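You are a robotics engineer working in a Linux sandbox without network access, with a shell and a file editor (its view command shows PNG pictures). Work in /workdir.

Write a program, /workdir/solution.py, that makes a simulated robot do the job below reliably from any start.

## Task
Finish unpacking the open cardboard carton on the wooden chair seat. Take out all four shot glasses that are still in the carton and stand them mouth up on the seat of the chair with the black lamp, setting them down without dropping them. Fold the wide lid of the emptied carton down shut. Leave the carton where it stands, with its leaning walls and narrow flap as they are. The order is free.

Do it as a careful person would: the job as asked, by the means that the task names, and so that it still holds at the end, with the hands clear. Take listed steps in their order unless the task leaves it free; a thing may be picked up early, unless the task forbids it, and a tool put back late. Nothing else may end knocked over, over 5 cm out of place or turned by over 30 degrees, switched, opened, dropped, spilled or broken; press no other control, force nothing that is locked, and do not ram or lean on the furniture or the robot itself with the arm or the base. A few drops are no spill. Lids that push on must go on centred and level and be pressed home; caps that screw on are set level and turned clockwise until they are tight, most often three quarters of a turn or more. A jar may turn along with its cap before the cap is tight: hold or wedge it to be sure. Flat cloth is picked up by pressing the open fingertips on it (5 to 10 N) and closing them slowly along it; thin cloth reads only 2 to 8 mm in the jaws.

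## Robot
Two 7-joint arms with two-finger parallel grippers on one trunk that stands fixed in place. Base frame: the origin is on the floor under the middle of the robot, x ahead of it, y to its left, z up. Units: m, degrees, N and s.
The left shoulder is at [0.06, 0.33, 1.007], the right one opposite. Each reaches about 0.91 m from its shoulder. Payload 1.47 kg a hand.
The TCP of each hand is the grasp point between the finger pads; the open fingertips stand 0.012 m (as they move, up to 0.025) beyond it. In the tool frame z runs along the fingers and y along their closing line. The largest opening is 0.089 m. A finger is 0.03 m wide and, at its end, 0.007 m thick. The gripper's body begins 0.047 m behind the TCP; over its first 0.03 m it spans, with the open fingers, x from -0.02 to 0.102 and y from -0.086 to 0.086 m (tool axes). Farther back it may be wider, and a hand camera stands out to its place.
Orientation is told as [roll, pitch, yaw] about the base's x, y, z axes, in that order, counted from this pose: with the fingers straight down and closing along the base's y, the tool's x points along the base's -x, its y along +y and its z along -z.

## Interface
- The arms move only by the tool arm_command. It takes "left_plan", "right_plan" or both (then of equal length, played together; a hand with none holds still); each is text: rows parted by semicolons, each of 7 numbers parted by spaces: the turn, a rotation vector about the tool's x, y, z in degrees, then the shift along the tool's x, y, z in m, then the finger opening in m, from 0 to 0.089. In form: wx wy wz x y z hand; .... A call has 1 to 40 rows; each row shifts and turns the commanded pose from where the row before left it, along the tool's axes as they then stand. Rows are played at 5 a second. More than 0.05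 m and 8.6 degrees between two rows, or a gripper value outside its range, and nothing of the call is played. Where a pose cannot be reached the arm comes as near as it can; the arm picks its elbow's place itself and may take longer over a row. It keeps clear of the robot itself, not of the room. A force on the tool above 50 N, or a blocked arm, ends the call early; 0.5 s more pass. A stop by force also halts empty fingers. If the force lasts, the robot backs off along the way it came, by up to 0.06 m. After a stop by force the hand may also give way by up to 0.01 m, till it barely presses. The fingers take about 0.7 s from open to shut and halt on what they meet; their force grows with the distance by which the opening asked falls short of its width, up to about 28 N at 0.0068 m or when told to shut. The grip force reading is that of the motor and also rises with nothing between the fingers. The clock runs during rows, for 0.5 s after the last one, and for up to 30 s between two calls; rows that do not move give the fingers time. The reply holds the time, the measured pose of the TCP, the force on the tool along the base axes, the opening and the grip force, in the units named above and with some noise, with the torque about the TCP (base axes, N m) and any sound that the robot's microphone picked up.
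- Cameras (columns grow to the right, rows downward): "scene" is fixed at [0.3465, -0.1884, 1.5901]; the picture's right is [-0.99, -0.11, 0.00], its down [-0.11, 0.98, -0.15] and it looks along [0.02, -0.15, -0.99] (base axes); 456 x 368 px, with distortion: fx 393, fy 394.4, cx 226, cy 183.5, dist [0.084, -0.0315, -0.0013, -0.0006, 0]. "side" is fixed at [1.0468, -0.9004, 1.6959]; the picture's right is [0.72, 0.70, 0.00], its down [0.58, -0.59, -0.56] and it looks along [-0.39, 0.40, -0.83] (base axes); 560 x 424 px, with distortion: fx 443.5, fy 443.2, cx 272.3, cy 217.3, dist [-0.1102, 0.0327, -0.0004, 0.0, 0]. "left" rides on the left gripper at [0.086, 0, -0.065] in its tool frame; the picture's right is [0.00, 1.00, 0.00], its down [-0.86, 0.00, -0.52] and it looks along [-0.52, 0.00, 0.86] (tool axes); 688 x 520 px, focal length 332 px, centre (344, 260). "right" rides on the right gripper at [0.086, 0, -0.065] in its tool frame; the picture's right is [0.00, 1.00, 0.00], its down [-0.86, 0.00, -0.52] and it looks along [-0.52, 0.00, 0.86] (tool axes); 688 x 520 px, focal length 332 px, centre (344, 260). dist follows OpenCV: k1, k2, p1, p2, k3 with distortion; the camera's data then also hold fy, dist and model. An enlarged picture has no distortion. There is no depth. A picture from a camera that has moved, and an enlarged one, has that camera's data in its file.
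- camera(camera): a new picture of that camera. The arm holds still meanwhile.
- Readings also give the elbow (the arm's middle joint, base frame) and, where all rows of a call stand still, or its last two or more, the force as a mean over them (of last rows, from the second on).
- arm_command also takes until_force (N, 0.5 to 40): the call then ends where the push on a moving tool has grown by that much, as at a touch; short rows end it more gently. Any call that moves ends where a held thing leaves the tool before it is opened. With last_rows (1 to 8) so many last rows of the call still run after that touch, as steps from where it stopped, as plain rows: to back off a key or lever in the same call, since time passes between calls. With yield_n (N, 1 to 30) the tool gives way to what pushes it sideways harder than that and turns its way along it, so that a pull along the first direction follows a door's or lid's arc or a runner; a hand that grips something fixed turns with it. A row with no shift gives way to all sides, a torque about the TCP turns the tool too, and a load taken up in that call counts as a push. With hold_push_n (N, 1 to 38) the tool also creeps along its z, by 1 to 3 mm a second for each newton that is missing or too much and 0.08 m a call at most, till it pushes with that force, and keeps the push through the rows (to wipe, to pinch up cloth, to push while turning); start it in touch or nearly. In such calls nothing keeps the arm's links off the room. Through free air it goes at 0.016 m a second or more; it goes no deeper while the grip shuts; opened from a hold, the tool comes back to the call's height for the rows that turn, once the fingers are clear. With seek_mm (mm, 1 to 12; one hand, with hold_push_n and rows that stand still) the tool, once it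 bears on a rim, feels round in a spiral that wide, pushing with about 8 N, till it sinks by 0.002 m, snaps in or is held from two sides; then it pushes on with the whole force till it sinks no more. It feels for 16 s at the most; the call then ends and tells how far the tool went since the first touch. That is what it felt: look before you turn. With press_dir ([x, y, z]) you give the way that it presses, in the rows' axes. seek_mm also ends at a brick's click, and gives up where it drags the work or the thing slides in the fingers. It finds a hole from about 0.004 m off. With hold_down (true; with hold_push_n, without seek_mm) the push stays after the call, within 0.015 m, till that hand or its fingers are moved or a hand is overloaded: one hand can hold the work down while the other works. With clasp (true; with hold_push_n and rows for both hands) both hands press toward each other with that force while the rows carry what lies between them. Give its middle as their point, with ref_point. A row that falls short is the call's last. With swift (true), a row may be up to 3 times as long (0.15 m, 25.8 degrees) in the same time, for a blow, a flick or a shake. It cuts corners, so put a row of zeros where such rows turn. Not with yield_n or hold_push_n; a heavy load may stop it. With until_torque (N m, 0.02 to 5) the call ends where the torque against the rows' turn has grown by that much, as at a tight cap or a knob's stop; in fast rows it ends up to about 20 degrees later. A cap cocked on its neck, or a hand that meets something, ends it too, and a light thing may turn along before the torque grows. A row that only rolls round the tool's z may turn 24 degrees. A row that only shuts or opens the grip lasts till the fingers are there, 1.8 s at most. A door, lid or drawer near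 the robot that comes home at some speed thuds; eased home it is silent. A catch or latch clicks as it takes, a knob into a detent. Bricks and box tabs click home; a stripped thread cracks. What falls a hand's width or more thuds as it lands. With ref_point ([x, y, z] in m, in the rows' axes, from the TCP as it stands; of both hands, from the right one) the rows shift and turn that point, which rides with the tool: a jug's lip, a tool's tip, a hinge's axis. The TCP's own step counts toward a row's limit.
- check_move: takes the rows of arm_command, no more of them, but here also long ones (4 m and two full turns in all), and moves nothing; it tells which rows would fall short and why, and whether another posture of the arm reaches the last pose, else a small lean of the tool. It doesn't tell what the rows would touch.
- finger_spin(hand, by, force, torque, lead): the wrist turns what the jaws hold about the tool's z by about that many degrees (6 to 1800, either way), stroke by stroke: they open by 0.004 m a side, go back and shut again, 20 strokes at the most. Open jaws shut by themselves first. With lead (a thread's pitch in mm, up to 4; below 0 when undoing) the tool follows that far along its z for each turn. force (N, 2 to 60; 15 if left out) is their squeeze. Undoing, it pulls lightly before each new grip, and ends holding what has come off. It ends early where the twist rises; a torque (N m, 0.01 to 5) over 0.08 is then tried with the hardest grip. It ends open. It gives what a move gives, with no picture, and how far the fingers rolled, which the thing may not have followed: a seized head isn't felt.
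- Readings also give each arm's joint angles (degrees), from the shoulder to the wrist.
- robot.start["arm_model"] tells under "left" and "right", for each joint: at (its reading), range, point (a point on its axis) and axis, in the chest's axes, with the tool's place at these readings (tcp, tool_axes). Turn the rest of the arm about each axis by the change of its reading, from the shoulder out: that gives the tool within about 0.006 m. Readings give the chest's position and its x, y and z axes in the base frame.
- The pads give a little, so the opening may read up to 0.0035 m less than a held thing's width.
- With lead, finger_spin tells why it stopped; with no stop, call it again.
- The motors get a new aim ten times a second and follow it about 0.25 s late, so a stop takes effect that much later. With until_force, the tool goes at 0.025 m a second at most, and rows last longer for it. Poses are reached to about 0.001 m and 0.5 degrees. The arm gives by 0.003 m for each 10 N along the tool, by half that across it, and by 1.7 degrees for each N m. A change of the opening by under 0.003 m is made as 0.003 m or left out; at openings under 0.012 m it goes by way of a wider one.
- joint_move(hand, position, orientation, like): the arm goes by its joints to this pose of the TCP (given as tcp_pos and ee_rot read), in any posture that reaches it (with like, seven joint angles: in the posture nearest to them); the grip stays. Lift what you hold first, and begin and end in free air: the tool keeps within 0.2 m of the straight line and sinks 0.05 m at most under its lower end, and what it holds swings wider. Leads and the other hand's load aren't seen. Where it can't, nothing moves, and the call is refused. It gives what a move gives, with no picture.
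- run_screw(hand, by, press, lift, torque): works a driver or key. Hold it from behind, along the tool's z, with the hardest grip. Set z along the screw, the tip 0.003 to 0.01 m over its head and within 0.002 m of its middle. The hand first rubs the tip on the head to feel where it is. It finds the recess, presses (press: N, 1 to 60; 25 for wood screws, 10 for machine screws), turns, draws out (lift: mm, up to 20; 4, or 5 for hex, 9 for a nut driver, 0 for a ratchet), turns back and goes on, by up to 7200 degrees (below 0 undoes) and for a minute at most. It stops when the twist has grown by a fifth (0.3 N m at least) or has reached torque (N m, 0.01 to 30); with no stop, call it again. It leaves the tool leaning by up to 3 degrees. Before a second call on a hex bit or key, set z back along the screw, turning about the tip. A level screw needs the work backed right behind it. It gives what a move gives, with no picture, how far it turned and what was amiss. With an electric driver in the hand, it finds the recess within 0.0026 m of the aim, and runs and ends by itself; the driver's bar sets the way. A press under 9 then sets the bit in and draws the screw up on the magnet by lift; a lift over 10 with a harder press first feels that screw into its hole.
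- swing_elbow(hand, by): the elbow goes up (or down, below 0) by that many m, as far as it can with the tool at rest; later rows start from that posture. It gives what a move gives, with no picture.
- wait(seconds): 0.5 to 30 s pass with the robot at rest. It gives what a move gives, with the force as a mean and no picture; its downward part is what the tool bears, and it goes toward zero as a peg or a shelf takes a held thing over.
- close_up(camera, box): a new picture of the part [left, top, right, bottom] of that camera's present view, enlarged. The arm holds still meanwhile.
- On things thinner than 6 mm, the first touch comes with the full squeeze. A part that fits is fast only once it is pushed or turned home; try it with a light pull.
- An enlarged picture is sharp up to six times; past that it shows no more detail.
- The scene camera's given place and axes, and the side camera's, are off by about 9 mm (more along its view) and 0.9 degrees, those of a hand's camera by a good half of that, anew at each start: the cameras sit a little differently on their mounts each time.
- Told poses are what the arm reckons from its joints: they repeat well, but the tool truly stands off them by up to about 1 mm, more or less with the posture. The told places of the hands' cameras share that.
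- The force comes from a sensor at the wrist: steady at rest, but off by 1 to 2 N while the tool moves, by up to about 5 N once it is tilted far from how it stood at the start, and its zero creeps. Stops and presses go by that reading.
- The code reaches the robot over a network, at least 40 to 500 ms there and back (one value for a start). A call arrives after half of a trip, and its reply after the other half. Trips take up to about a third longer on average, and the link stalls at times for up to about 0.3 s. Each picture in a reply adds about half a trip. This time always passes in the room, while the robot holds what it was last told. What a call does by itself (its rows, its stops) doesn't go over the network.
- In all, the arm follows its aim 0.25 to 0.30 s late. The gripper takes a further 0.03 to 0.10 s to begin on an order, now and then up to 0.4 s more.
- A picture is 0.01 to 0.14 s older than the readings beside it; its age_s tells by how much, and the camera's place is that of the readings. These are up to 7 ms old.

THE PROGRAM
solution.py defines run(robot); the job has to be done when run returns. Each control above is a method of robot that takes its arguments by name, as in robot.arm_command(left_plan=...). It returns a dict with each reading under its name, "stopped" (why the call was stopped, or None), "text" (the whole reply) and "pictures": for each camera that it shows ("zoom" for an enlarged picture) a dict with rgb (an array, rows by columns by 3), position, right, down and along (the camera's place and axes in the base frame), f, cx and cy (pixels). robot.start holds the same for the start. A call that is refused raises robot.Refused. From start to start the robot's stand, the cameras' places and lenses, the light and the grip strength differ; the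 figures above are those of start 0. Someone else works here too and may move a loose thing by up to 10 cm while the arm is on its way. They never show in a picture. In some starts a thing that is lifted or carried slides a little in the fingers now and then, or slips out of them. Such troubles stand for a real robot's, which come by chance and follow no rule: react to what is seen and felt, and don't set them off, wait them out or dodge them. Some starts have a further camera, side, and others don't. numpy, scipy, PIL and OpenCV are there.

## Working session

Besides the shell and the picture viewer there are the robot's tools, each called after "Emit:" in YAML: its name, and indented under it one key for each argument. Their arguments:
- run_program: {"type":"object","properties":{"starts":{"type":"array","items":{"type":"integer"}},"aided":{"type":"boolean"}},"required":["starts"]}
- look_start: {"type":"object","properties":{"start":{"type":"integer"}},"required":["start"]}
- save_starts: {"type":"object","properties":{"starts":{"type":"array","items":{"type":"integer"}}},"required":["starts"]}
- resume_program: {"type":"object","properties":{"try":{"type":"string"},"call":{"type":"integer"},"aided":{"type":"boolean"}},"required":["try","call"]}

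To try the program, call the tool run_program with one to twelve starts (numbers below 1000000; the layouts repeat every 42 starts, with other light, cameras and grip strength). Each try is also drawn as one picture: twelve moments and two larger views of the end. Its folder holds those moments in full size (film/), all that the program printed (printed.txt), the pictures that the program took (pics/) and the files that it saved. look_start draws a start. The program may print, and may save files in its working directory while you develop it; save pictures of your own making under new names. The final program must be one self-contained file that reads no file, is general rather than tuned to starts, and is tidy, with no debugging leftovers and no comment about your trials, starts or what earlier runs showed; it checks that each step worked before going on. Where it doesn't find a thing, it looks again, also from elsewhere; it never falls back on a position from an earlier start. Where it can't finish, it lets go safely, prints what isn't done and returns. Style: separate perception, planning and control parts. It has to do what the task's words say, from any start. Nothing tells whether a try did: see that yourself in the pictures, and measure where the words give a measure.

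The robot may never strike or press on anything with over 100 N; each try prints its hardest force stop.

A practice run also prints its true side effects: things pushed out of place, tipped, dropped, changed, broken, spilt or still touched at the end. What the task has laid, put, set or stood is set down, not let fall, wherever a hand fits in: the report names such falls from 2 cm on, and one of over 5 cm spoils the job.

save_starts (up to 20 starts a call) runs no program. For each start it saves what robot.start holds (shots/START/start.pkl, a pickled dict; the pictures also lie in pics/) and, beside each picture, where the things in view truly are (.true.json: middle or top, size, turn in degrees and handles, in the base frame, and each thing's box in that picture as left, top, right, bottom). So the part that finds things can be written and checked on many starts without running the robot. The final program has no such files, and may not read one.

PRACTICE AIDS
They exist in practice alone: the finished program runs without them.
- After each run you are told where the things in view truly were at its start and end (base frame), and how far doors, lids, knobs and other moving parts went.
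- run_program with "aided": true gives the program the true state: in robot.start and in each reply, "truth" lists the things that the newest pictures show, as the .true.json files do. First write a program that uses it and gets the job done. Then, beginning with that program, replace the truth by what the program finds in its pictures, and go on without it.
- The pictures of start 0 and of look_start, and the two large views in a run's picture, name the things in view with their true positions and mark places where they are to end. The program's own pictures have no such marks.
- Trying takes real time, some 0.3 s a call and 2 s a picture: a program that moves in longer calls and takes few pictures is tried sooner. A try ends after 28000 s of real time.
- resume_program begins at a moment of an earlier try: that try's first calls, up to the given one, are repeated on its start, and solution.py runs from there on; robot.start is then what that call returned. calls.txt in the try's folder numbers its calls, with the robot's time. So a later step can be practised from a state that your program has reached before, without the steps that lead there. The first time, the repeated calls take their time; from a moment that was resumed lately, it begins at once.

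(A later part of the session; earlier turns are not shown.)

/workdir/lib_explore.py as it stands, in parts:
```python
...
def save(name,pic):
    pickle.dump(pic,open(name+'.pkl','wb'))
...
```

Emit:
run_program:
  starts: [15,24,30,33,37,41,57,305,1234,7777,54321,999001]

```text
start 15: the program ran to its end; ended at 208 s after 123 calls; force stops 0; side effects: none; picture: runs/020_start15/film.png
truly, at the start (base frame, m): shot glass middle [0.339, -0.195, 0.484], turned 93.0 degrees; right chair seat top [0.51, -0.585, 0.45], turned -90.0 degrees; shot glass middle [0.389, -0.35, 0.484], turned -132.0 degrees; shot glass middle [0.391, -0.247, 0.484], turned 102.0 degrees; shot glass middle [0.336, -0.298, 0.484], turned 94.0 degrees; chair carton lid middle [0.484, -0.275, 0.581], turned to 72.0 degrees (shut 0.0, open 100.0); lamp head middle [0.579, -0.719, 0.862], turned to -0.1 degrees (shut -20.0, open 70.0); chair carton slotted tuck middle [0.224, -0.27, 0.537], turned to 0.0 degrees (shut 0.0, open 80.0); lamp button middle [0.651, -0.719, 0.869], slid to -0.0 (shut 0.0, open 0.002); chair carton middle [0.39, -0.273, 0.483], turned -91.0 degrees; chair carton back wall middle [0.48, -0.275, 0.485], turned to 14.0 degrees (shut 0.0, open 90.0); chair carton top flap middle [0.24, -0.27, 0.514], turned to 100.0 degrees (shut 0.0, open 100.0); chair carton front wall middle [0.285, -0.271, 0.475], turned to 45.0 degrees (shut 0.0, open 90.0); right wooden chair middle [0.58, -0.576, 0.467], turned -90.0 degrees; work lamp middle [0.647, -0.672, 0.662], turned -90.0 degrees; left wooden chair middle [0.578, -0.124, 0.467], turned -90.0 degrees
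truly, at the end (base frame, m): shot glass middle [0.367, -0.446, 0.482], turned 85.0 degrees; right chair seat top [0.51, -0.585, 0.45], turned -90.0 degrees; shot glass middle [0.367, -0.633, 0.482], turned -126.0 degrees; shot glass middle [0.367, -0.508, 0.482], turned 114.0 degrees; shot glass middle [0.369, -0.57, 0.482], turned 93.0 degrees; chair carton lid middle [0.426, -0.274, 0.533], turned to -0.0 degrees (shut 0.0, open 100.0); chair carton slotted tuck middle [0.223, -0.269, 0.536], turned to 0.0 degrees (shut 0.0, open 80.0); chair carton top flap middle [0.239, -0.269, 0.513], turned to 100.5 degrees (shut 0.0, open 100.0); chair carton middle [0.39, -0.273, 0.483], turned -91.0 degrees; chair carton front wall middle [0.285, -0.27, 0.475], turned to 45.8 degrees (shut 0.0, open 90.0); chair carton back wall middle [0.479, -0.275, 0.485], turned to 13.2 degrees (shut 0.0, open 90.0); left wooden chair middle [0.578, -0.124, 0.467], turned -90.0 degrees
truly, parts that move: chair carton lid turns from 0 (shut) to 100 (open) degrees: 72 at the start, -0 to 72 on the way, -0 at the end; lamp head turns from -20 (shut) to 70 (open) degrees: -0.1 at the start, -0.1 to -0.1 on the way, -0.1 at the end; chair carton slotted tuck turns from 0 (shut) to 80 (open) degrees: 0 at the start, 0 to 0 on the way, 0 at the end; lamp button slides from 0 (shut) to 2 (open) mm: -0 at the start, -0 to -0 on the way, -0 at the end; chair carton back wall turns from 0 (shut) to 90 (open) degrees: 14 at the start, 13.2 to 14.1 on the way, 13.2 at the end; chair carton top flap turns from 0 (shut) to 100 (open) degrees: 100 at the start, 100 to 100.5 on the way, 100.5 at the end; chair carton front wall turns from 0 (shut) to 90 (open) degrees: 45 at the start, 45 to 45.8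 on the way, 45.8 at the end; shelf carton front wall turns from 0 (shut) to 90 (open) degrees: -0 at the start, -0 to -0 on the way, -0 at the end
Done.

start 24: the program ran to its end; ended at 203 s after 120 calls; force stops 0; side effects: none; picture: runs/020_start24/film.png
truly, at the start (base frame, m): shot glass middle [0.342, 0.067, 0.484], turned 138.0 degrees; right chair seat top [0.739, -0.088, 0.45], turned -45.0 degrees; shot glass middle [0.487, -0.008, 0.484], turned -87.0 degrees; shot glass middle [0.416, 0.066, 0.484], turned 147.0 degrees; shot glass middle [0.413, -0.008, 0.484], turned 139.0 degrees; chair carton lid middle [0.501, 0.112, 0.581], turned to 72.0 degrees (shut 0.0, open 100.0); lamp head middle [0.883, -0.134, 0.862], turned to -0.1 degrees (shut -20.0, open 70.0); lamp button middle [0.934, -0.083, 0.869], slid to -0.0 (shut 0.0, open 0.002); chair carton back wall middle [0.498, 0.11, 0.485], turned to 14.0 degrees (shut 0.0, open 90.0); woven tray middle [0.99, -0.396, 0.752], turned -43.0 degrees; left wooden chair middle [0.461, 0.286, 0.467], turned -45.0 degrees; right wooden chair middle [0.782, -0.032, 0.467], turned -45.0 degrees; work lamp middle [0.898, -0.052, 0.662], turned -45.0 degrees; chair carton slotted tuck middle [0.314, -0.067, 0.537], turned to 0.0 degrees (shut 0.0, open 80.0)
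truly, at the end (base frame, m): shot glass middle [0.538, -0.088, 0.482], turned 131.0 degrees; right chair seat top [0.739, -0.088, 0.45], turned -45.0 degrees; shot glass middle [0.667, -0.218, 0.482], turned -81.0 degrees; shot glass middle [0.581, -0.131, 0.482], turned 146.0 degrees; shot glass middle [0.625, -0.171, 0.482], turned 137.0 degrees; chair carton lid middle [0.46, 0.073, 0.533], turned to -0.0 degrees (shut 0.0, open 100.0); chair carton slotted tuck middle [0.313, -0.068, 0.536], turned to 0.0 degrees (shut 0.0, open 80.0); chair carton top flap middle [0.325, -0.057, 0.513], turned to 100.5 degrees (shut 0.0, open 100.0); chair carton middle [0.433, 0.048, 0.483], turned -46.0 degrees; chair carton front wall middle [0.358, -0.025, 0.475], turned to 45.8 degrees (shut 0.0, open 90.0); chair carton back wall middle [0.498, 0.11, 0.485], turned to 13.5 degrees (shut 0.0, open 90.0); left wooden chair middle [0.461, 0.286, 0.467], turned -45.0 degrees
truly, parts that move: chair carton lid turns from 0 (shut) to 100 (open) degrees: 72 at the start, -0 to 72 on the way, -0 at the end; lamp head turns from -20 (shut) to 70 (open) degrees: -0.1 at the start, -0.1 to -0.1 on the way, -0.1 at the end; lamp button slides from 0 (shut) to 2 (open) mm: -0 at the start, -0 to -0 on the way, -0 at the end; chair carton back wall turns from 0 (shut) to 90 (open) degrees: 14 at the start, 13.5 to 14.1 on the way, 13.5 at the end; chair carton slotted tuck turns from 0 (shut) to 80 (open) degrees: 0 at the start, 0 to 0 on the way, 0 at the end; chair carton top flap turns from 0 (shut) to 100 (open) degrees: 100 at the start, 100 to 100.5 on the way, 100.5 at the end; chair carton front wall turns from 0 (shut) to 90 (open) degrees: 45 at the start, 45 to 45.8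 on the way, 45.8 at the end; shelf carton front wall turns from 0 (shut) to 90 (open) degrees: -0 at the start, -0 to -0 on the way, -0 at the end
Done.

start 30: the program ran to its end; ended at 208 s after 119 calls; force stops 0; side effects: none; picture: runs/020_start30/film.png
truly, at the start (base frame, m): shot glass middle [0.342, 0.067, 0.484], turned 138.0 degrees; right chair seat top [0.739, -0.088, 0.45], turned -45.0 degrees; shot glass middle [0.487, -0.008, 0.484], turned -87.0 degrees; shot glass middle [0.416, 0.066, 0.484], turned 147.0 degrees; shot glass middle [0.413, -0.008, 0.484], turned 139.0 degrees; chair carton lid middle [0.501, 0.112, 0.581], turned to 72.0 degrees (shut 0.0, open 100.0); lamp head middle [0.883, -0.134, 0.862], turned to -0.1 degrees (shut -20.0, open 70.0); left wooden chair middle [0.461, 0.286, 0.467], turned -45.0 degrees; chair carton back wall middle [0.498, 0.11, 0.485], turned to 14.0 degrees (shut 0.0, open 90.0); lamp button middle [0.934, -0.083, 0.869], slid to -0.0 (shut 0.0, open 0.002); chair carton middle [0.433, 0.048, 0.483], turned -46.0 degrees; chair carton slotted tuck middle [0.314, -0.067, 0.537], turned to 0.0 degrees (shut 0.0, open 80.0); chair carton top flap middle [0.325, -0.056, 0.514], turned to 100.0 degrees (shut 0.0, open 100.0)
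truly, at the end (base frame, m): shot glass middle [0.539, -0.088, 0.482], turned 133.0 degrees; right chair seat top [0.739, -0.088, 0.45], turned -45.0 degrees; shot glass middle [0.669, -0.217, 0.482], turned -81.0 degrees; shot glass middle [0.582, -0.132, 0.482], turned 151.0 degrees; shot glass middle [0.627, -0.174, 0.482], turned 137.0 degrees; chair carton lid middle [0.46, 0.073, 0.533], turned to -0.0 degrees (shut 0.0, open 100.0); chair carton slotted tuck middle [0.313, -0.068, 0.536], turned to 0.0 degrees (shut 0.0, open 80.0); chair carton top flap middle [0.325, -0.057, 0.513], turned to 100.5 degrees (shut 0.0, open 100.0); chair carton middle [0.434, 0.048, 0.483], turned -46.0 degrees; chair carton front wall middle [0.358, -0.025, 0.475], turned to 45.9 degrees (shut 0.0, open 90.0); chair carton back wall middle [0.498, 0.109, 0.485], turned to 13.3 degrees (shut 0.0, open 90.0); left wooden chair middle [0.461, 0.286, 0.467], turned -45.0 degrees
truly, parts that move: chair carton lid turns from 0 (shut) to 100 (open) degrees: 72 at the start, -0 to 72 on the way, -0 at the end; lamp head turns from -20 (shut) to 70 (open) degrees: -0.1 at the start, -0.1 to -0.1 on the way, -0.1 at the end; chair carton back wall turns from 0 (shut) to 90 (open) degrees: 14 at the start, 13.3 to 14.1 on the way, 13.3 at the end; lamp button slides from 0 (shut) to 2 (open) mm: -0 at the start, -0 to -0 on the way, -0 at the end; chair carton slotted tuck turns from 0 (shut) to 80 (open) degrees: 0 at the start, 0 to 0 on the way, 0 at the end; chair carton top flap turns from 0 (shut) to 100 (open) degrees: 100 at the start, 100 to 100.5 on the way, 100.5 at the end; chair carton front wall turns from 0 (shut) to 90 (open) degrees: 45 at the start, 45 to 45.9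 on the way, 45.9 at the end; shelf carton front wall turns from 0 (shut) to 90 (open) degrees: -0 at the start, -0 to -0 on the way, -0 at the end
Done.

start 33: the program ran to its end; ended at 200 s after 120 calls; force stops 0; side effects: none; picture: runs/020_start33/film.png
truly, at the start (base frame, m): shot glass middle [0.342, 0.067, 0.484], turned 138.0 degrees; right chair seat top [0.739, -0.088, 0.45], turned -45.0 degrees; shot glass middle [0.487, -0.008, 0.484], turned -87.0 degrees; shot glass middle [0.416, 0.066, 0.484], turned 147.0 degrees; shot glass middle [0.413, -0.008, 0.484], turned 139.0 degrees; chair carton lid middle [0.501, 0.112, 0.581], turned to 72.0 degrees (shut 0.0, open 100.0); lamp head middle [0.883, -0.134, 0.862], turned to -0.1 degrees (shut -20.0, open 70.0); chair carton slotted tuck middle [0.314, -0.067, 0.537], turned to 0.0 degrees (shut 0.0, open 80.0); chair carton top flap middle [0.325, -0.056, 0.514], turned to 100.0 degrees (shut 0.0, open 100.0); chair carton back wall middle [0.498, 0.11, 0.485], turned to 14.0 degrees (shut 0.0, open 90.0); chair carton front wall middle [0.358, -0.025, 0.475], turned to 45.0 degrees (shut 0.0, open 90.0); chair carton middle [0.433, 0.048, 0.483], turned -46.0 degrees; left wooden chair middle [0.461, 0.286, 0.467], turned -45.0 degrees
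truly, at the end (base frame, m): shot glass middle [0.539, -0.091, 0.482], turned 137.0 degrees; right chair seat top [0.739, -0.088, 0.45], turned -45.0 degrees; shot glass middle [0.668, -0.215, 0.482], turned -83.0 degrees; shot glass middle [0.583, -0.131, 0.482], turned 139.0 degrees; shot glass middle [0.627, -0.174, 0.482], turned 139.0 degrees; chair carton lid middle [0.459, 0.073, 0.533], turned to -0.0 degrees (shut 0.0, open 100.0); chair carton slotted tuck middle [0.313, -0.068, 0.536], turned to 0.0 degrees (shut 0.0, open 80.0); chair carton top flap middle [0.325, -0.057, 0.513], turned to 100.4 degrees (shut 0.0, open 100.0); chair carton middle [0.433, 0.048, 0.483], turned -46.0 degrees; chair carton front wall middle [0.358, -0.025, 0.475], turned to 45.7 degrees (shut 0.0, open 90.0); chair carton back wall middle [0.498, 0.109, 0.485], turned to 13.1 degrees (shut 0.0, open 90.0); left wooden chair middle [0.461, 0.286, 0.467], turned -45.0 degrees
truly, parts that move: chair carton lid turns from 0 (shut) to 100 (open) degrees: 72 at the start, -0 to 72 on the way, -0 at the end; lamp head turns from -20 (shut) to 70 (open) degrees: -0.1 at the start, -0.1 to -0.1 on the way, -0.1 at the end; chair carton slotted tuck turns from 0 (shut) to 80 (open) degrees: 0 at the start, 0 to 0 on the way, 0 at the end; chair carton top flap turns from 0 (shut) to 100 (open) degrees: 100 at the start, 100 to 100.4 on the way, 100.4 at the end; chair carton back wall turns from 0 (shut) to 90 (open) degrees: 14 at the start, 13.1 to 14.1 on the way, 13.1 at the end; chair carton front wall turns from 0 (shut) to 90 (open) degrees: 45 at the start, 45 to 45.7 on the way, 45.7 at the end; shelf carton front wall turns from 0 (shut) to 90 (open) degrees: -0 at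 the start, -0 to -0 on the way, -0 at the end; shelf carton top flap turns from 0 (shut) to 100 (open) degrees: -0 at the start, -0 to -0 on the way, -0 at the end
Done.

start 37: the program ran to its end; ended at 209 s after 119 calls; force stops 0; side effects: none; picture: runs/020_start37/film.png
truly, at the start (base frame, m): shot glass middle [0.342, 0.067, 0.484], turned 138.0 degrees; right chair seat top [0.739, -0.088, 0.45], turned -45.0 degrees; shot glass middle [0.487, -0.008, 0.484], turned -87.0 degrees; shot glass middle [0.416, 0.066, 0.484], turned 147.0 degrees; shot glass middle [0.413, -0.008, 0.484], turned 139.0 degrees; chair carton lid middle [0.501, 0.112, 0.581], turned to 72.0 degrees (shut 0.0, open 100.0); chair carton slotted tuck middle [0.314, -0.067, 0.537], turned to 0.0 degrees (shut 0.0, open 80.0); lamp head middle [0.883, -0.134, 0.862], turned to -0.1 degrees (shut -20.0, open 70.0); left wooden chair middle [0.461, 0.286, 0.467], turned -45.0 degrees; chair carton top flap middle [0.325, -0.056, 0.514], turned to 100.0 degrees (shut 0.0, open 100.0); chair carton back wall middle [0.498, 0.11, 0.485], turned to 14.0 degrees (shut 0.0, open 90.0); chair carton front wall middle [0.358, -0.025, 0.475], turned to 45.0 degrees (shut 0.0, open 90.0); chair carton middle [0.433, 0.048, 0.483], turned -46.0 degrees; lamp button middle [0.934, -0.083, 0.869], slid to -0.0 (shut 0.0, open 0.002)
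truly, at the end (base frame, m): shot glass middle [0.54, -0.09, 0.482], turned 138.0 degrees; right chair seat top [0.739, -0.088, 0.45], turned -45.0 degrees; shot glass middle [0.672, -0.222, 0.482], turned -80.0 degrees; shot glass middle [0.586, -0.135, 0.482], turned 139.0 degrees; shot glass middle [0.63, -0.177, 0.482], turned 137.0 degrees; chair carton lid middle [0.459, 0.072, 0.533], turned to -0.0 degrees (shut 0.0, open 100.0); chair carton slotted tuck middle [0.313, -0.068, 0.536], turned to 0.0 degrees (shut 0.0, open 80.0); chair carton top flap middle [0.325, -0.057, 0.513], turned to 100.5 degrees (shut 0.0, open 100.0); chair carton middle [0.433, 0.048, 0.483], turned -46.0 degrees; chair carton front wall middle [0.358, -0.025, 0.475], turned to 45.8 degrees (shut 0.0, open 90.0); chair carton back wall middle [0.498, 0.109, 0.485], turned to 13.0 degrees (shut 0.0, open 90.0); left wooden chair middle [0.461, 0.286, 0.467], turned -45.0 degrees
truly, parts that move: chair carton lid turns from 0 (shut) to 100 (open) degrees: 72 at the start, -0 to 72 on the way, -0 at the end; chair carton slotted tuck turns from 0 (shut) to 80 (open) degrees: 0 at the start, 0 to 0 on the way, 0 at the end; lamp head turns from -20 (shut) to 70 (open) degrees: -0.1 at the start, -0.1 to -0.1 on the way, -0.1 at the end; chair carton top flap turns from 0 (shut) to 100 (open) degrees: 100 at the start, 100 to 100.5 on the way, 100.5 at the end; chair carton back wall turns from 0 (shut) to 90 (open) degrees: 14 at the start, 13 to 14.1 on the way, 13 at the end; chair carton front wall turns from 0 (shut) to 90 (open) degrees: 45 at the start, 45 to 45.8 on the way, 45.8 at the end; lamp button slides from 0 (shut) to 2 (open) mm: -0 at the start, -0 to -0 on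 the way, -0 at the end; shelf carton front wall turns from 0 (shut) to 90 (open) degrees: -0 at the start, -0 to -0 on the way, -0 at the end
Done.

start 41: the program ran to its end; ended at 227 s after 120 calls; force stops 0; side effects: none; picture: runs/020_start41/film.png
truly, at the start (base frame, m): shot glass middle [0.342, 0.067, 0.484], turned 138.0 degrees; right chair seat top [0.739, -0.088, 0.45], turned -45.0 degrees; shot glass middle [0.487, -0.008, 0.484], turned -87.0 degrees; shot glass middle [0.416, 0.066, 0.484], turned 147.0 degrees; shot glass middle [0.413, -0.008, 0.484], turned 139.0 degrees; chair carton lid middle [0.501, 0.112, 0.581], turned to 72.0 degrees (shut 0.0, open 100.0); lamp head middle [0.883, -0.134, 0.862], turned to -0.1 degrees (shut -20.0, open 70.0); lamp button middle [0.934, -0.083, 0.869], slid to -0.0 (shut 0.0, open 0.002); chair carton slotted tuck middle [0.314, -0.067, 0.537], turned to 0.0 degrees (shut 0.0, open 80.0); chair carton back wall middle [0.498, 0.11, 0.485], turned to 14.0 degrees (shut 0.0, open 90.0); chair carton middle [0.433, 0.048, 0.483], turned -46.0 degrees; chair carton top flap middle [0.325, -0.056, 0.514], turned to 100.0 degrees (shut 0.0, open 100.0)
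truly, at the end (base frame, m): shot glass middle [0.537, -0.089, 0.482], turned 139.0 degrees; right chair seat top [0.739, -0.088, 0.45], turned -45.0 degrees; shot glass middle [0.667, -0.218, 0.482], turned -87.0 degrees; shot glass middle [0.579, -0.131, 0.482], turned 141.0 degrees; shot glass middle [0.623, -0.173, 0.482], turned 138.0 degrees; chair carton lid middle [0.459, 0.072, 0.532], turned to -0.0 degrees (shut 0.0, open 100.0); chair carton slotted tuck middle [0.313, -0.068, 0.536], turned to 0.0 degrees (shut 0.0, open 80.0); chair carton top flap middle [0.325, -0.057, 0.513], turned to 100.5 degrees (shut 0.0, open 100.0); chair carton middle [0.433, 0.048, 0.483], turned -46.0 degrees; chair carton front wall middle [0.358, -0.025, 0.475], turned to 45.8 degrees (shut 0.0, open 90.0); chair carton back wall middle [0.498, 0.109, 0.485], turned to 12.6 degrees (shut 0.0, open 90.0); left wooden chair middle [0.461, 0.286, 0.467], turned -45.0 degrees
truly, parts that move: chair carton lid turns from 0 (shut) to 100 (open) degrees: 72 at the start, -0 to 72 on the way, -0 at the end; lamp head turns from -20 (shut) to 70 (open) degrees: -0.1 at the start, -0.1 to -0.1 on the way, -0.1 at the end; lamp button slides from 0 (shut) to 2 (open) mm: -0 at the start, -0 to -0 on the way, -0 at the end; chair carton slotted tuck turns from 0 (shut) to 80 (open) degrees: 0 at the start, 0 to 0 on the way, 0 at the end; chair carton back wall turns from 0 (shut) to 90 (open) degrees: 14 at the start, 12.6 to 14.1 on the way, 12.6 at the end; chair carton top flap turns from 0 (shut) to 100 (open) degrees: 100 at the start, 100 to 100.5 on the way, 100.5 at the end; chair carton front wall turns from 0 (shut) to 90 (open) degrees: 45 at the start, 45 to 45.8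 on the way, 45.8 at the end; shelf carton front wall turns from 0 (shut) to 90 (open) degrees: -0 at the start, -0 to -0 on the way, -0 at the end
Done.

start 57: the program ran to its end; ended at 221 s after 123 calls; force stops 0; side effects: none; picture: runs/020_start57/film.png
truly, at the start (base frame, m): shot glass middle [0.339, -0.195, 0.484], turned 93.0 degrees; right chair seat top [0.51, -0.585, 0.45], turned -90.0 degrees; shot glass middle [0.389, -0.35, 0.484], turned -132.0 degrees; shot glass middle [0.391, -0.247, 0.484], turned 102.0 degrees; shot glass middle [0.336, -0.298, 0.484], turned 94.0 degrees; chair carton lid middle [0.484, -0.275, 0.581], turned to 72.0 degrees (shut 0.0, open 100.0); lamp head middle [0.58, -0.719, 0.862], turned to -0.1 degrees (shut -20.0, open 70.0); lamp button middle [0.651, -0.719, 0.869], slid to -0.0 (shut 0.0, open 0.002); chair carton slotted tuck middle [0.224, -0.27, 0.537], turned to 0.0 degrees (shut 0.0, open 80.0); chair carton top flap middle [0.24, -0.27, 0.514], turned to 100.0 degrees (shut 0.0, open 100.0); chair carton middle [0.39, -0.273, 0.483], turned -91.0 degrees; chair carton back wall middle [0.48, -0.275, 0.485], turned to 14.0 degrees (shut 0.0, open 90.0); chair carton front wall middle [0.285, -0.271, 0.475], turned to 45.0 degrees (shut 0.0, open 90.0); left wooden chair middle [0.578, -0.124, 0.467], turned -90.0 degrees
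truly, at the end (base frame, m): shot glass middle [0.368, -0.443, 0.482], turned 90.0 degrees; right chair seat top [0.51, -0.585, 0.45], turned -90.0 degrees; shot glass middle [0.366, -0.624, 0.482], turned -125.0 degrees; shot glass middle [0.368, -0.503, 0.482], turned 110.0 degrees; shot glass middle [0.37, -0.564, 0.482], turned 90.0 degrees; chair carton lid middle [0.427, -0.274, 0.533], turned to -0.0 degrees (shut 0.0, open 100.0); chair carton slotted tuck middle [0.223, -0.269, 0.536], turned to 0.0 degrees (shut 0.0, open 80.0); chair carton top flap middle [0.239, -0.27, 0.513], turned to 100.5 degrees (shut 0.0, open 100.0); chair carton middle [0.39, -0.273, 0.483], turned -91.0 degrees; chair carton front wall middle [0.285, -0.271, 0.475], turned to 45.8 degrees (shut 0.0, open 90.0); chair carton back wall middle [0.479, -0.275, 0.485], turned to 13.4 degrees (shut 0.0, open 90.0); left wooden chair middle [0.578, -0.124, 0.467], turned -90.0 degrees
truly, parts that move: chair carton lid turns from 0 (shut) to 100 (open) degrees: 72 at the start, -0 to 72 on the way, -0 at the end; lamp head turns from -20 (shut) to 70 (open) degrees: -0.1 at the start, -0.1 to -0.1 on the way, -0.1 at the end; lamp button slides from 0 (shut) to 2 (open) mm: -0 at the start, -0 to -0 on the way, -0 at the end; chair carton slotted tuck turns from 0 (shut) to 80 (open) degrees: 0 at the start, 0 to 0 on the way, 0 at the end; chair carton top flap turns from 0 (shut) to 100 (open) degrees: 100 at the start, 100 to 100.5 on the way, 100.5 at the end; chair carton back wall turns from 0 (shut) to 90 (open) degrees: 14 at the start, 13.4 to 14.1 on the way, 13.4 at the end; chair carton front wall turns from 0 (shut) to 90 (open) degrees: 45 at the start, 45 to 45.8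 on the way, 45.8 at the end; shelf carton top flap turns from 0 (shut) to 100 (open) degrees: -0 at the start, -0 to -0 on the way, -0 at the end
Done.

start 305: the program ran to its end; ended at 182 s after 113 calls; force stops 0; side effects: none; picture: runs/020_start305/film.png
truly, at the start (base frame, m): shot glass middle [0.342, 0.067, 0.484], turned 138.0 degrees; right chair seat top [0.739, -0.088, 0.45], turned -45.0 degrees; shot glass middle [0.487, -0.008, 0.484], turned -87.0 degrees; shot glass middle [0.416, 0.066, 0.484], turned 147.0 degrees; shot glass middle [0.413, -0.008, 0.484], turned 139.0 degrees; chair carton lid middle [0.501, 0.112, 0.581], turned to 72.0 degrees (shut 0.0, open 100.0); lamp head middle [0.883, -0.134, 0.862], turned to -0.1 degrees (shut -20.0, open 70.0); chair carton back wall middle [0.498, 0.11, 0.485], turned to 14.0 degrees (shut 0.0, open 90.0); chair carton slotted tuck middle [0.314, -0.067, 0.537], turned to 0.0 degrees (shut 0.0, open 80.0); chair carton top flap middle [0.325, -0.056, 0.514], turned to 100.0 degrees (shut 0.0, open 100.0); left wooden chair middle [0.461, 0.286, 0.467], turned -45.0 degrees; woven tray middle [0.99, -0.396, 0.752], turned -43.0 degrees; chair carton middle [0.433, 0.048, 0.483], turned -46.0 degrees
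truly, at the end (base frame, m): shot glass middle [0.538, -0.086, 0.482], turned 133.0 degrees; right chair seat top [0.739, -0.088, 0.45], turned -45.0 degrees; shot glass middle [0.666, -0.214, 0.482], turned -84.0 degrees; shot glass middle [0.581, -0.131, 0.482], turned 154.0 degrees; shot glass middle [0.624, -0.172, 0.482], turned 138.0 degrees; chair carton lid middle [0.501, 0.113, 0.58], turned to 72.0 degrees (shut 0.0, open 100.0); chair carton slotted tuck middle [0.313, -0.068, 0.536], turned to 0.0 degrees (shut 0.0, open 80.0); chair carton top flap middle [0.325, -0.056, 0.513], turned to 100.3 degrees (shut 0.0, open 100.0); chair carton middle [0.433, 0.048, 0.483], turned -46.0 degrees; chair carton front wall middle [0.358, -0.025, 0.475], turned to 45.6 degrees (shut 0.0, open 90.0); chair carton back wall middle [0.498, 0.11, 0.485], turned to 14.1 degrees (shut 0.0, open 90.0); left wooden chair middle [0.461, 0.286, 0.467], turned -45.0 degrees
truly, parts that move: chair carton lid turns from 0 (shut) to 100 (open) degrees: 72 at the start, 72 to 72 on the way, 72 at the end; lamp head turns from -20 (shut) to 70 (open) degrees: -0.1 at the start, -0.1 to -0.1 on the way, -0.1 at the end; chair carton back wall turns from 0 (shut) to 90 (open) degrees: 14 at the start, 14 to 14.1 on the way, 14.1 at the end; chair carton slotted tuck turns from 0 (shut) to 80 (open) degrees: 0 at the start, 0 to 0 on the way, 0 at the end; chair carton top flap turns from 0 (shut) to 100 (open) degrees: 100 at the start, 100 to 100.3 on the way, 100.3 at the end; chair carton front wall turns from 0 (shut) to 90 (open) degrees: 45 at the start, 45 to 45.6 on the way, 45.6 at the end; shelf carton front wall turns from 0 (shut) to 90 (open) degrees: -0 at the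 start, -0 to -0 on the way, -0 at the end; shelf carton top flap turns from 0 (shut) to 100 (open) degrees: -0 at the start, -0 to -0 on the way, -0 at the end
Giving up: the lid is not in sight.
Not done: the lid is not shut.

start 1234: the program ran to its end; ended at 195 s after 120 calls; force stops 0; side effects: none; picture: runs/020_start1234/film.png
truly, at the start (base frame, m): shot glass middle [0.377, 0.031, 0.484], turned 138.0 degrees; right chair seat top [0.774, -0.123, 0.45], turned -45.0 degrees; shot glass middle [0.522, -0.043, 0.484], turned -87.0 degrees; shot glass middle [0.451, 0.031, 0.484], turned 147.0 degrees; shot glass middle [0.448, -0.043, 0.484], turned 139.0 degrees; chair carton lid middle [0.536, 0.077, 0.581], turned to 72.0 degrees (shut 0.0, open 100.0); lamp head middle [0.918, -0.169, 0.862], turned to -0.1 degrees (shut -20.0, open 70.0); chair carton slotted tuck middle [0.349, -0.102, 0.537], turned to 0.0 degrees (shut 0.0, open 80.0); chair carton top flap middle [0.361, -0.091, 0.514], turned to 100.0 degrees (shut 0.0, open 100.0); lamp button middle [0.969, -0.118, 0.869], slid to -0.0 (shut 0.0, open 0.002); chair carton front wall middle [0.393, -0.06, 0.475], turned to 45.0 degrees (shut 0.0, open 90.0); chair carton middle [0.469, 0.012, 0.483], turned -46.0 degrees; chair carton back wall middle [0.534, 0.074, 0.485], turned to 14.0 degrees (shut 0.0, open 90.0); left wooden chair middle [0.496, 0.25, 0.467], turned -45.0 degrees; right wooden chair middle [0.817, -0.067, 0.467], turned -45.0 degrees
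truly, at the end (base frame, m): shot glass middle [0.577, -0.123, 0.482], turned 131.0 degrees; right chair seat top [0.774, -0.123, 0.45], turned -45.0 degrees; shot glass middle [0.707, -0.249, 0.482], turned -81.0 degrees; shot glass middle [0.617, -0.165, 0.482], turned 147.0 degrees; shot glass middle [0.662, -0.207, 0.482], turned 136.0 degrees; chair carton lid middle [0.495, 0.038, 0.533], turned to -0.0 degrees (shut 0.0, open 100.0); chair carton slotted tuck middle [0.348, -0.103, 0.536], turned to 0.0 degrees (shut 0.0, open 80.0); chair carton top flap middle [0.36, -0.092, 0.513], turned to 100.5 degrees (shut 0.0, open 100.0); chair carton middle [0.469, 0.012, 0.483], turned -46.0 degrees; chair carton front wall middle [0.393, -0.06, 0.475], turned to 45.8 degrees (shut 0.0, open 90.0); chair carton back wall middle [0.533, 0.074, 0.485], turned to 13.6 degrees (shut 0.0, open 90.0); left wooden chair middle [0.496, 0.25, 0.467], turned -45.0 degrees
truly, parts that move: chair carton lid turns from 0 (shut) to 100 (open) degrees: 72 at the start, -0 to 72 on the way, -0 at the end; lamp head turns from -20 (shut) to 70 (open) degrees: -0.1 at the start, -0.1 to -0.1 on the way, -0.1 at the end; chair carton slotted tuck turns from 0 (shut) to 80 (open) degrees: 0 at the start, 0 to 0 on the way, 0 at the end; chair carton top flap turns from 0 (shut) to 100 (open) degrees: 100 at the start, 100 to 100.5 on the way, 100.5 at the end; lamp button slides from 0 (shut) to 2 (open) mm: -0 at the start, -0 to -0 on the way, -0 at the end; chair carton front wall turns from 0 (shut) to 90 (open) degrees: 45 at the start, 45 to 45.8 on the way, 45.8 at the end; chair carton back wall turns from 0 (shut) to 90 (open) degrees: 14 at the start, 13.6 to 14.1 on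 the way, 13.6 at the end; shelf carton front wall turns from 0 (shut) to 90 (open) degrees: -0 at the start, -0 to -0 on the way, -0 at the end
Done.

start 7777: the program ran to its end; ended at 231 s after 119 calls; force stops 0; side effects: none; picture: runs/020_start7777/film.png
truly, at the start (base frame, m): shot glass middle [0.377, 0.031, 0.484], turned 138.0 degrees; right chair seat top [0.774, -0.123, 0.45], turned -45.0 degrees; shot glass middle [0.522, -0.043, 0.484], turned -87.0 degrees; shot glass middle [0.451, 0.031, 0.484], turned 147.0 degrees; shot glass middle [0.448, -0.043, 0.484], turned 139.0 degrees; chair carton lid middle [0.536, 0.077, 0.581], turned to 72.0 degrees (shut 0.0, open 100.0); lamp head middle [0.918, -0.169, 0.862], turned to -0.1 degrees (shut -20.0, open 70.0); chair carton slotted tuck middle [0.349, -0.102, 0.537], turned to 0.0 degrees (shut 0.0, open 80.0); left wooden chair middle [0.496, 0.25, 0.467], turned -45.0 degrees; chair carton top flap middle [0.361, -0.091, 0.514], turned to 100.0 degrees (shut 0.0, open 100.0); lamp button middle [0.969, -0.118, 0.869], slid to -0.0 (shut 0.0, open 0.002); chair carton back wall middle [0.534, 0.074, 0.485], turned to 14.0 degrees (shut 0.0, open 90.0); chair carton front wall middle [0.393, -0.06, 0.475], turned to 45.0 degrees (shut 0.0, open 90.0)
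truly, at the end (base frame, m): shot glass middle [0.576, -0.124, 0.482], turned 137.0 degrees; right chair seat top [0.774, -0.123, 0.45], turned -45.0 degrees; shot glass middle [0.707, -0.251, 0.482], turned -82.0 degrees; shot glass middle [0.619, -0.165, 0.482], turned 149.0 degrees; shot glass middle [0.664, -0.208, 0.482], turned 140.0 degrees; chair carton lid middle [0.495, 0.037, 0.533], turned to -0.0 degrees (shut 0.0, open 100.0); chair carton slotted tuck middle [0.348, -0.104, 0.536], turned to 0.0 degrees (shut 0.0, open 80.0); chair carton top flap middle [0.36, -0.092, 0.513], turned to 100.5 degrees (shut 0.0, open 100.0); chair carton middle [0.469, 0.012, 0.483], turned -46.0 degrees; chair carton front wall middle [0.393, -0.061, 0.475], turned to 45.9 degrees (shut 0.0, open 90.0); chair carton back wall middle [0.533, 0.074, 0.485], turned to 13.2 degrees (shut 0.0, open 90.0); left wooden chair middle [0.496, 0.25, 0.467], turned -45.0 degrees
truly, parts that move: chair carton lid turns from 0 (shut) to 100 (open) degrees: 72 at the start, -0 to 72 on the way, -0 at the end; lamp head turns from -20 (shut) to 70 (open) degrees: -0.1 at the start, -0.1 to -0.1 on the way, -0.1 at the end; chair carton slotted tuck turns from 0 (shut) to 80 (open) degrees: 0 at the start, 0 to 0 on the way, 0 at the end; chair carton top flap turns from 0 (shut) to 100 (open) degrees: 100 at the start, 100 to 100.5 on the way, 100.5 at the end; lamp button slides from 0 (shut) to 2 (open) mm: -0 at the start, -0 to -0 on the way, -0 at the end; chair carton back wall turns from 0 (shut) to 90 (open) degrees: 14 at the start, 13.2 to 14.1 on the way, 13.2 at the end; chair carton front wall turns from 0 (shut) to 90 (open) degrees: 45 at the start, 45 to 45.9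 on the way, 45.9 at the end; shelf carton front wall turns from 0 (shut) to 90 (open) degrees: -0 at the start, -0 to -0 on the way, -0 at the end
Done.

start 54321: the program ran to its end; ended at 212 s after 123 calls; force stops 0; side effects: none; picture: runs/020_start54321/film.png
truly, at the start (base frame, m): shot glass middle [0.339, -0.195, 0.484], turned 93.0 degrees; right chair seat top [0.51, -0.585, 0.45], turned -90.0 degrees; shot glass middle [0.389, -0.35, 0.484], turned -132.0 degrees; shot glass middle [0.391, -0.247, 0.484], turned 102.0 degrees; shot glass middle [0.336, -0.298, 0.484], turned 94.0 degrees; chair carton lid middle [0.484, -0.275, 0.581], turned to 72.0 degrees (shut 0.0, open 100.0); lamp head middle [0.579, -0.719, 0.862], turned to -0.1 degrees (shut -20.0, open 70.0); chair carton slotted tuck middle [0.224, -0.27, 0.537], turned to 0.0 degrees (shut 0.0, open 80.0); chair carton back wall middle [0.48, -0.275, 0.485], turned to 14.0 degrees (shut 0.0, open 90.0); chair carton middle [0.39, -0.273, 0.483], turned -91.0 degrees; chair carton top flap middle [0.24, -0.27, 0.514], turned to 100.0 degrees (shut 0.0, open 100.0); chair carton front wall middle [0.285, -0.271, 0.475], turned to 45.0 degrees (shut 0.0, open 90.0); right wooden chair middle [0.58, -0.576, 0.467], turned -90.0 degrees; work lamp middle [0.647, -0.672, 0.662], turned -90.0 degrees; left wooden chair middle [0.578, -0.124, 0.467], turned -90.0 degrees
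truly, at the end (base frame, m): shot glass middle [0.369, -0.444, 0.482], turned 93.0 degrees; right chair seat top [0.51, -0.585, 0.45], turned -90.0 degrees; shot glass middle [0.37, -0.628, 0.482], turned -126.0 degrees; shot glass middle [0.366, -0.507, 0.482], turned 103.0 degrees; shot glass middle [0.37, -0.566, 0.482], turned 93.0 degrees; chair carton lid middle [0.426, -0.274, 0.533], turned to -0.0 degrees (shut 0.0, open 100.0); chair carton slotted tuck middle [0.223, -0.27, 0.536], turned to 0.0 degrees (shut 0.0, open 80.0); chair carton top flap middle [0.239, -0.27, 0.513], turned to 100.5 degrees (shut 0.0, open 100.0); chair carton middle [0.39, -0.273, 0.483], turned -91.0 degrees; chair carton front wall middle [0.285, -0.271, 0.475], turned to 45.8 degrees (shut 0.0, open 90.0); chair carton back wall middle [0.479, -0.275, 0.485], turned to 13.3 degrees (shut 0.0, open 90.0); left wooden chair middle [0.578, -0.124, 0.467], turned -90.0 degrees
truly, parts that move: chair carton lid turns from 0 (shut) to 100 (open) degrees: 72 at the start, -0 to 72 on the way, -0 at the end; lamp head turns from -20 (shut) to 70 (open) degrees: -0.1 at the start, -0.1 to -0.1 on the way, -0.1 at the end; chair carton slotted tuck turns from 0 (shut) to 80 (open) degrees: 0 at the start, 0 to 0 on the way, 0 at the end; chair carton back wall turns from 0 (shut) to 90 (open) degrees: 14 at the start, 13.3 to 14.1 on the way, 13.3 at the end; chair carton top flap turns from 0 (shut) to 100 (open) degrees: 100 at the start, 100 to 100.5 on the way, 100.5 at the end; chair carton front wall turns from 0 (shut) to 90 (open) degrees: 45 at the start, 45 to 45.8 on the way, 45.8 at the end; shelf carton top flap turns from 0 (shut) to 100 (open) degrees: -0 at the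 start, -0 to -0 on the way, -0 at the end; reeded glass door turns from 0 (shut) to 78 (open) degrees: 0 at the start, 0 to 0 on the way, 0 at the end
Done.

start 999001: the program ran to its end; ended at 213 s after 119 calls; force stops 0; side effects: none; picture: runs/020_start999001/film.png
truly, at the start (base frame, m): shot glass middle [0.342, 0.067, 0.484], turned 138.0 degrees; right chair seat top [0.739, -0.088, 0.45], turned -45.0 degrees; shot glass middle [0.487, -0.008, 0.484], turned -87.0 degrees; shot glass middle [0.416, 0.066, 0.484], turned 147.0 degrees; shot glass middle [0.413, -0.008, 0.484], turned 139.0 degrees; chair carton lid middle [0.501, 0.112, 0.581], turned to 72.0 degrees (shut 0.0, open 100.0); chair carton back wall middle [0.498, 0.11, 0.485], turned to 14.0 degrees (shut 0.0, open 90.0); chair carton middle [0.433, 0.048, 0.483], turned -46.0 degrees; chair carton slotted tuck middle [0.314, -0.067, 0.537], turned to 0.0 degrees (shut 0.0, open 80.0); chair carton top flap middle [0.325, -0.056, 0.514], turned to 100.0 degrees (shut 0.0, open 100.0); chair carton front wall middle [0.358, -0.025, 0.475], turned to 45.0 degrees (shut 0.0, open 90.0); left wooden chair middle [0.461, 0.286, 0.467], turned -45.0 degrees; lamp head middle [0.883, -0.134, 0.862], turned to -0.1 degrees (shut -20.0, open 70.0)
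truly, at the end (base frame, m): shot glass middle [0.538, -0.088, 0.482], turned 137.0 degrees; right chair seat top [0.739, -0.088, 0.45], turned -45.0 degrees; shot glass middle [0.671, -0.219, 0.482], turned -81.0 degrees; shot glass middle [0.582, -0.13, 0.482], turned 151.0 degrees; shot glass middle [0.626, -0.175, 0.482], turned 136.0 degrees; chair carton lid middle [0.46, 0.073, 0.534], turned to 0.4 degrees (shut 0.0, open 100.0); chair carton slotted tuck middle [0.313, -0.068, 0.536], turned to 0.0 degrees (shut 0.0, open 80.0); chair carton top flap middle [0.325, -0.057, 0.513], turned to 100.5 degrees (shut 0.0, open 100.0); chair carton middle [0.433, 0.048, 0.483], turned -46.0 degrees; chair carton front wall middle [0.358, -0.025, 0.475], turned to 45.8 degrees (shut 0.0, open 90.0); chair carton back wall middle [0.498, 0.11, 0.485], turned to 13.8 degrees (shut 0.0, open 90.0); left wooden chair middle [0.461, 0.286, 0.467], turned -45.0 degrees
truly, parts that move: chair carton lid turns from 0 (shut) to 100 (open) degrees: 72 at the start, 0.4 to 72 on the way, 0.4 at the end; chair carton back wall turns from 0 (shut) to 90 (open) degrees: 14 at the start, 13.8 to 14.1 on the way, 13.8 at the end; chair carton slotted tuck turns from 0 (shut) to 80 (open) degrees: 0 at the start, 0 to 0 on the way, 0 at the end; chair carton top flap turns from 0 (shut) to 100 (open) degrees: 100 at the start, 100 to 100.5 on the way, 100.5 at the end; chair carton front wall turns from 0 (shut) to 90 (open) degrees: 45 at the start, 45 to 45.8 on the way, 45.8 at the end; lamp head turns from -20 (shut) to 70 (open) degrees: -0.1 at the start, -0.1 to -0.1 on the way, -0.1 at the end; lamp button slides from 0 (shut) to 2 (open) mm: -0 at the start, -0 to -0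 on the way, -0 at the end; shelf carton front wall turns from 0 (shut) to 90 (open) degrees: -0 at the start, -0 to -0 on the way, -0 at the end
Done.
```

```bash
cd /workdir && awk '/== shut_lid/{f=1} f' runs/020_start305/log.txt | sed -e 's/J \[.*E \[[^]]*\]//' | cut -c1-160; grep calibrate runs/020_start305/log.txt; python - <<'EOF'
import pickle,glob,numpy as np
from PIL import Image
fs=sorted(glob.glob('runs/020_start305/c*.pkl'))[-3:]
print(fs)
ims=[pickle.load(open(f,'rb'))['rgb'] for f in fs[:2]]
Image.fromarray(np.hstack(ims)).save('view/l305.png')
EOF
grep -c thud runs/020_*/log.txt; grep -H find_lid runs/020_*/log.txt | awk '{print $1,$3}' | tr '\n' ' '
```

```text
== shut_lid []
== lid_angle []
  #107 arm_c r 175.1 [0.3834, 0.0603, 0.7902] [0.0, 0.0, -46.1] F [0.7, -0.7, 0.1] w 0.0887 0.0  []
  #108 camera right
     find_lid None
      dividers [0.841, F([0.434  0.0517 0.5149],44.5)]
     find_carton F([0.434  0.0517 0.5149],44.5)
     find_lid None
  #109 arm_c r 177.8 [0.465, -0.0189, 0.6655] [-0.1, 30.2, -45.2] F [-0.3, -0.5, 0.1] w 0.0887 0.0  []
  #110 camera right
     find_lid None
      dividers [0.925, F([0.4332 0.049  0.5149],44.0)]
     find_carton F([0.4332 0.049  0.5149],44.0)
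     find_lid None
  #111 arm_c r 180.5 [0.3823, 0.0625, 0.7897] [0.1, -0.1, -45.8] F [0.2, 0.1, 0.2] w 0.0887 0.1  []
  #112 camera right
     find_lid None
      dividers [0.821, F([0.4329 0.0501 0.5149],44.0)]
     find_carton F([0.4329 0.0501 0.5149],44.0)
     find_lid None
== withdraw []
  #113 arm_c r 182.3 [0.3826, 0.0621, 0.7893] [0.0, 0.0, -45.8] F [-0.1, -0.1, 0.1] w 0.0887 0.0  []
== report []
     calibrate [[-0.0036  0.0073 -0.01    0.0055  0.0082  0.0005], 0.515]
['runs/020_start305/c108.pkl', 'runs/020_start305/c110.pkl', 'runs/020_start305/c112.pkl']
runs/020_start1234/log.txt:0
runs/020_start15/log.txt:0
runs/020_start24/log.txt:0
runs/020_start30/log.txt:0
runs/020_start305/log.txt:0
runs/020_start33/log.txt:1
runs/020_start37/log.txt:0
runs/020_start41/log.txt:1
runs/020_start54321/log.txt:1
runs/020_start57/log.txt:0
runs/020_start7777/log.txt:0
runs/020_start999001/log.txt:1
runs/020_start1234/log.txt: 87.000 runs/020_start1234/log.txt: 86.500 runs/020_start1234/log.txt: 16.000 runs/020_start15/log.txt: 86.500 runs/020_start15/log.txt: 87.000 runs/020_start15/log.txt: 12.000 runs/020_start24/log.txt: 87.000 runs/020_start24/log.txt: 86.500 runs/020_start24/log.txt: 14.000 runs/020_start30/log.txt: 87.000 runs/020_start30/log.txt: 86.500 runs/020_start30/log.txt: 14.000 runs/020_start305/log.txt: None runs/020_start305/log.txt: None runs/020_start305/log.txt: None runs/020_start305/log.txt: None runs/020_start305/log.txt: None runs/020_start305/log.txt: None runs/020_start33/log.txt: 87.000 runs/020_start33/log.txt: 87.000 runs/020_start33/log.txt: 15.000 runs/020_start37/log.txt: 87.000 runs/020_start37/log.txt: 86.500 runs/020_start37/log.txt: 14.000 runs/020_start41/log.txt: 87.000 runs/020_start41/log.txt: 87.000 runs/020_start41/log.txt: 12.500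 runs/020_start54321/log.txt: 87.000 runs/020_start54321/log.txt: 87.000 runs/020_start54321/log.txt: 12.500 runs/020_start57/log.txt: 87.000 runs/020_start57/log.txt: 87.000 runs/020_start57/log.txt: 15.500 runs/020_start7777/log.txt: 86.500 runs/020_start7777/log.txt: 86.500 runs/020_start7777/log.txt: 14.000 runs/020_start999001/log.txt: 86.500 runs/020_start999001/log.txt: 86.000 runs/020_start999001/log.txt: 17.500 
```

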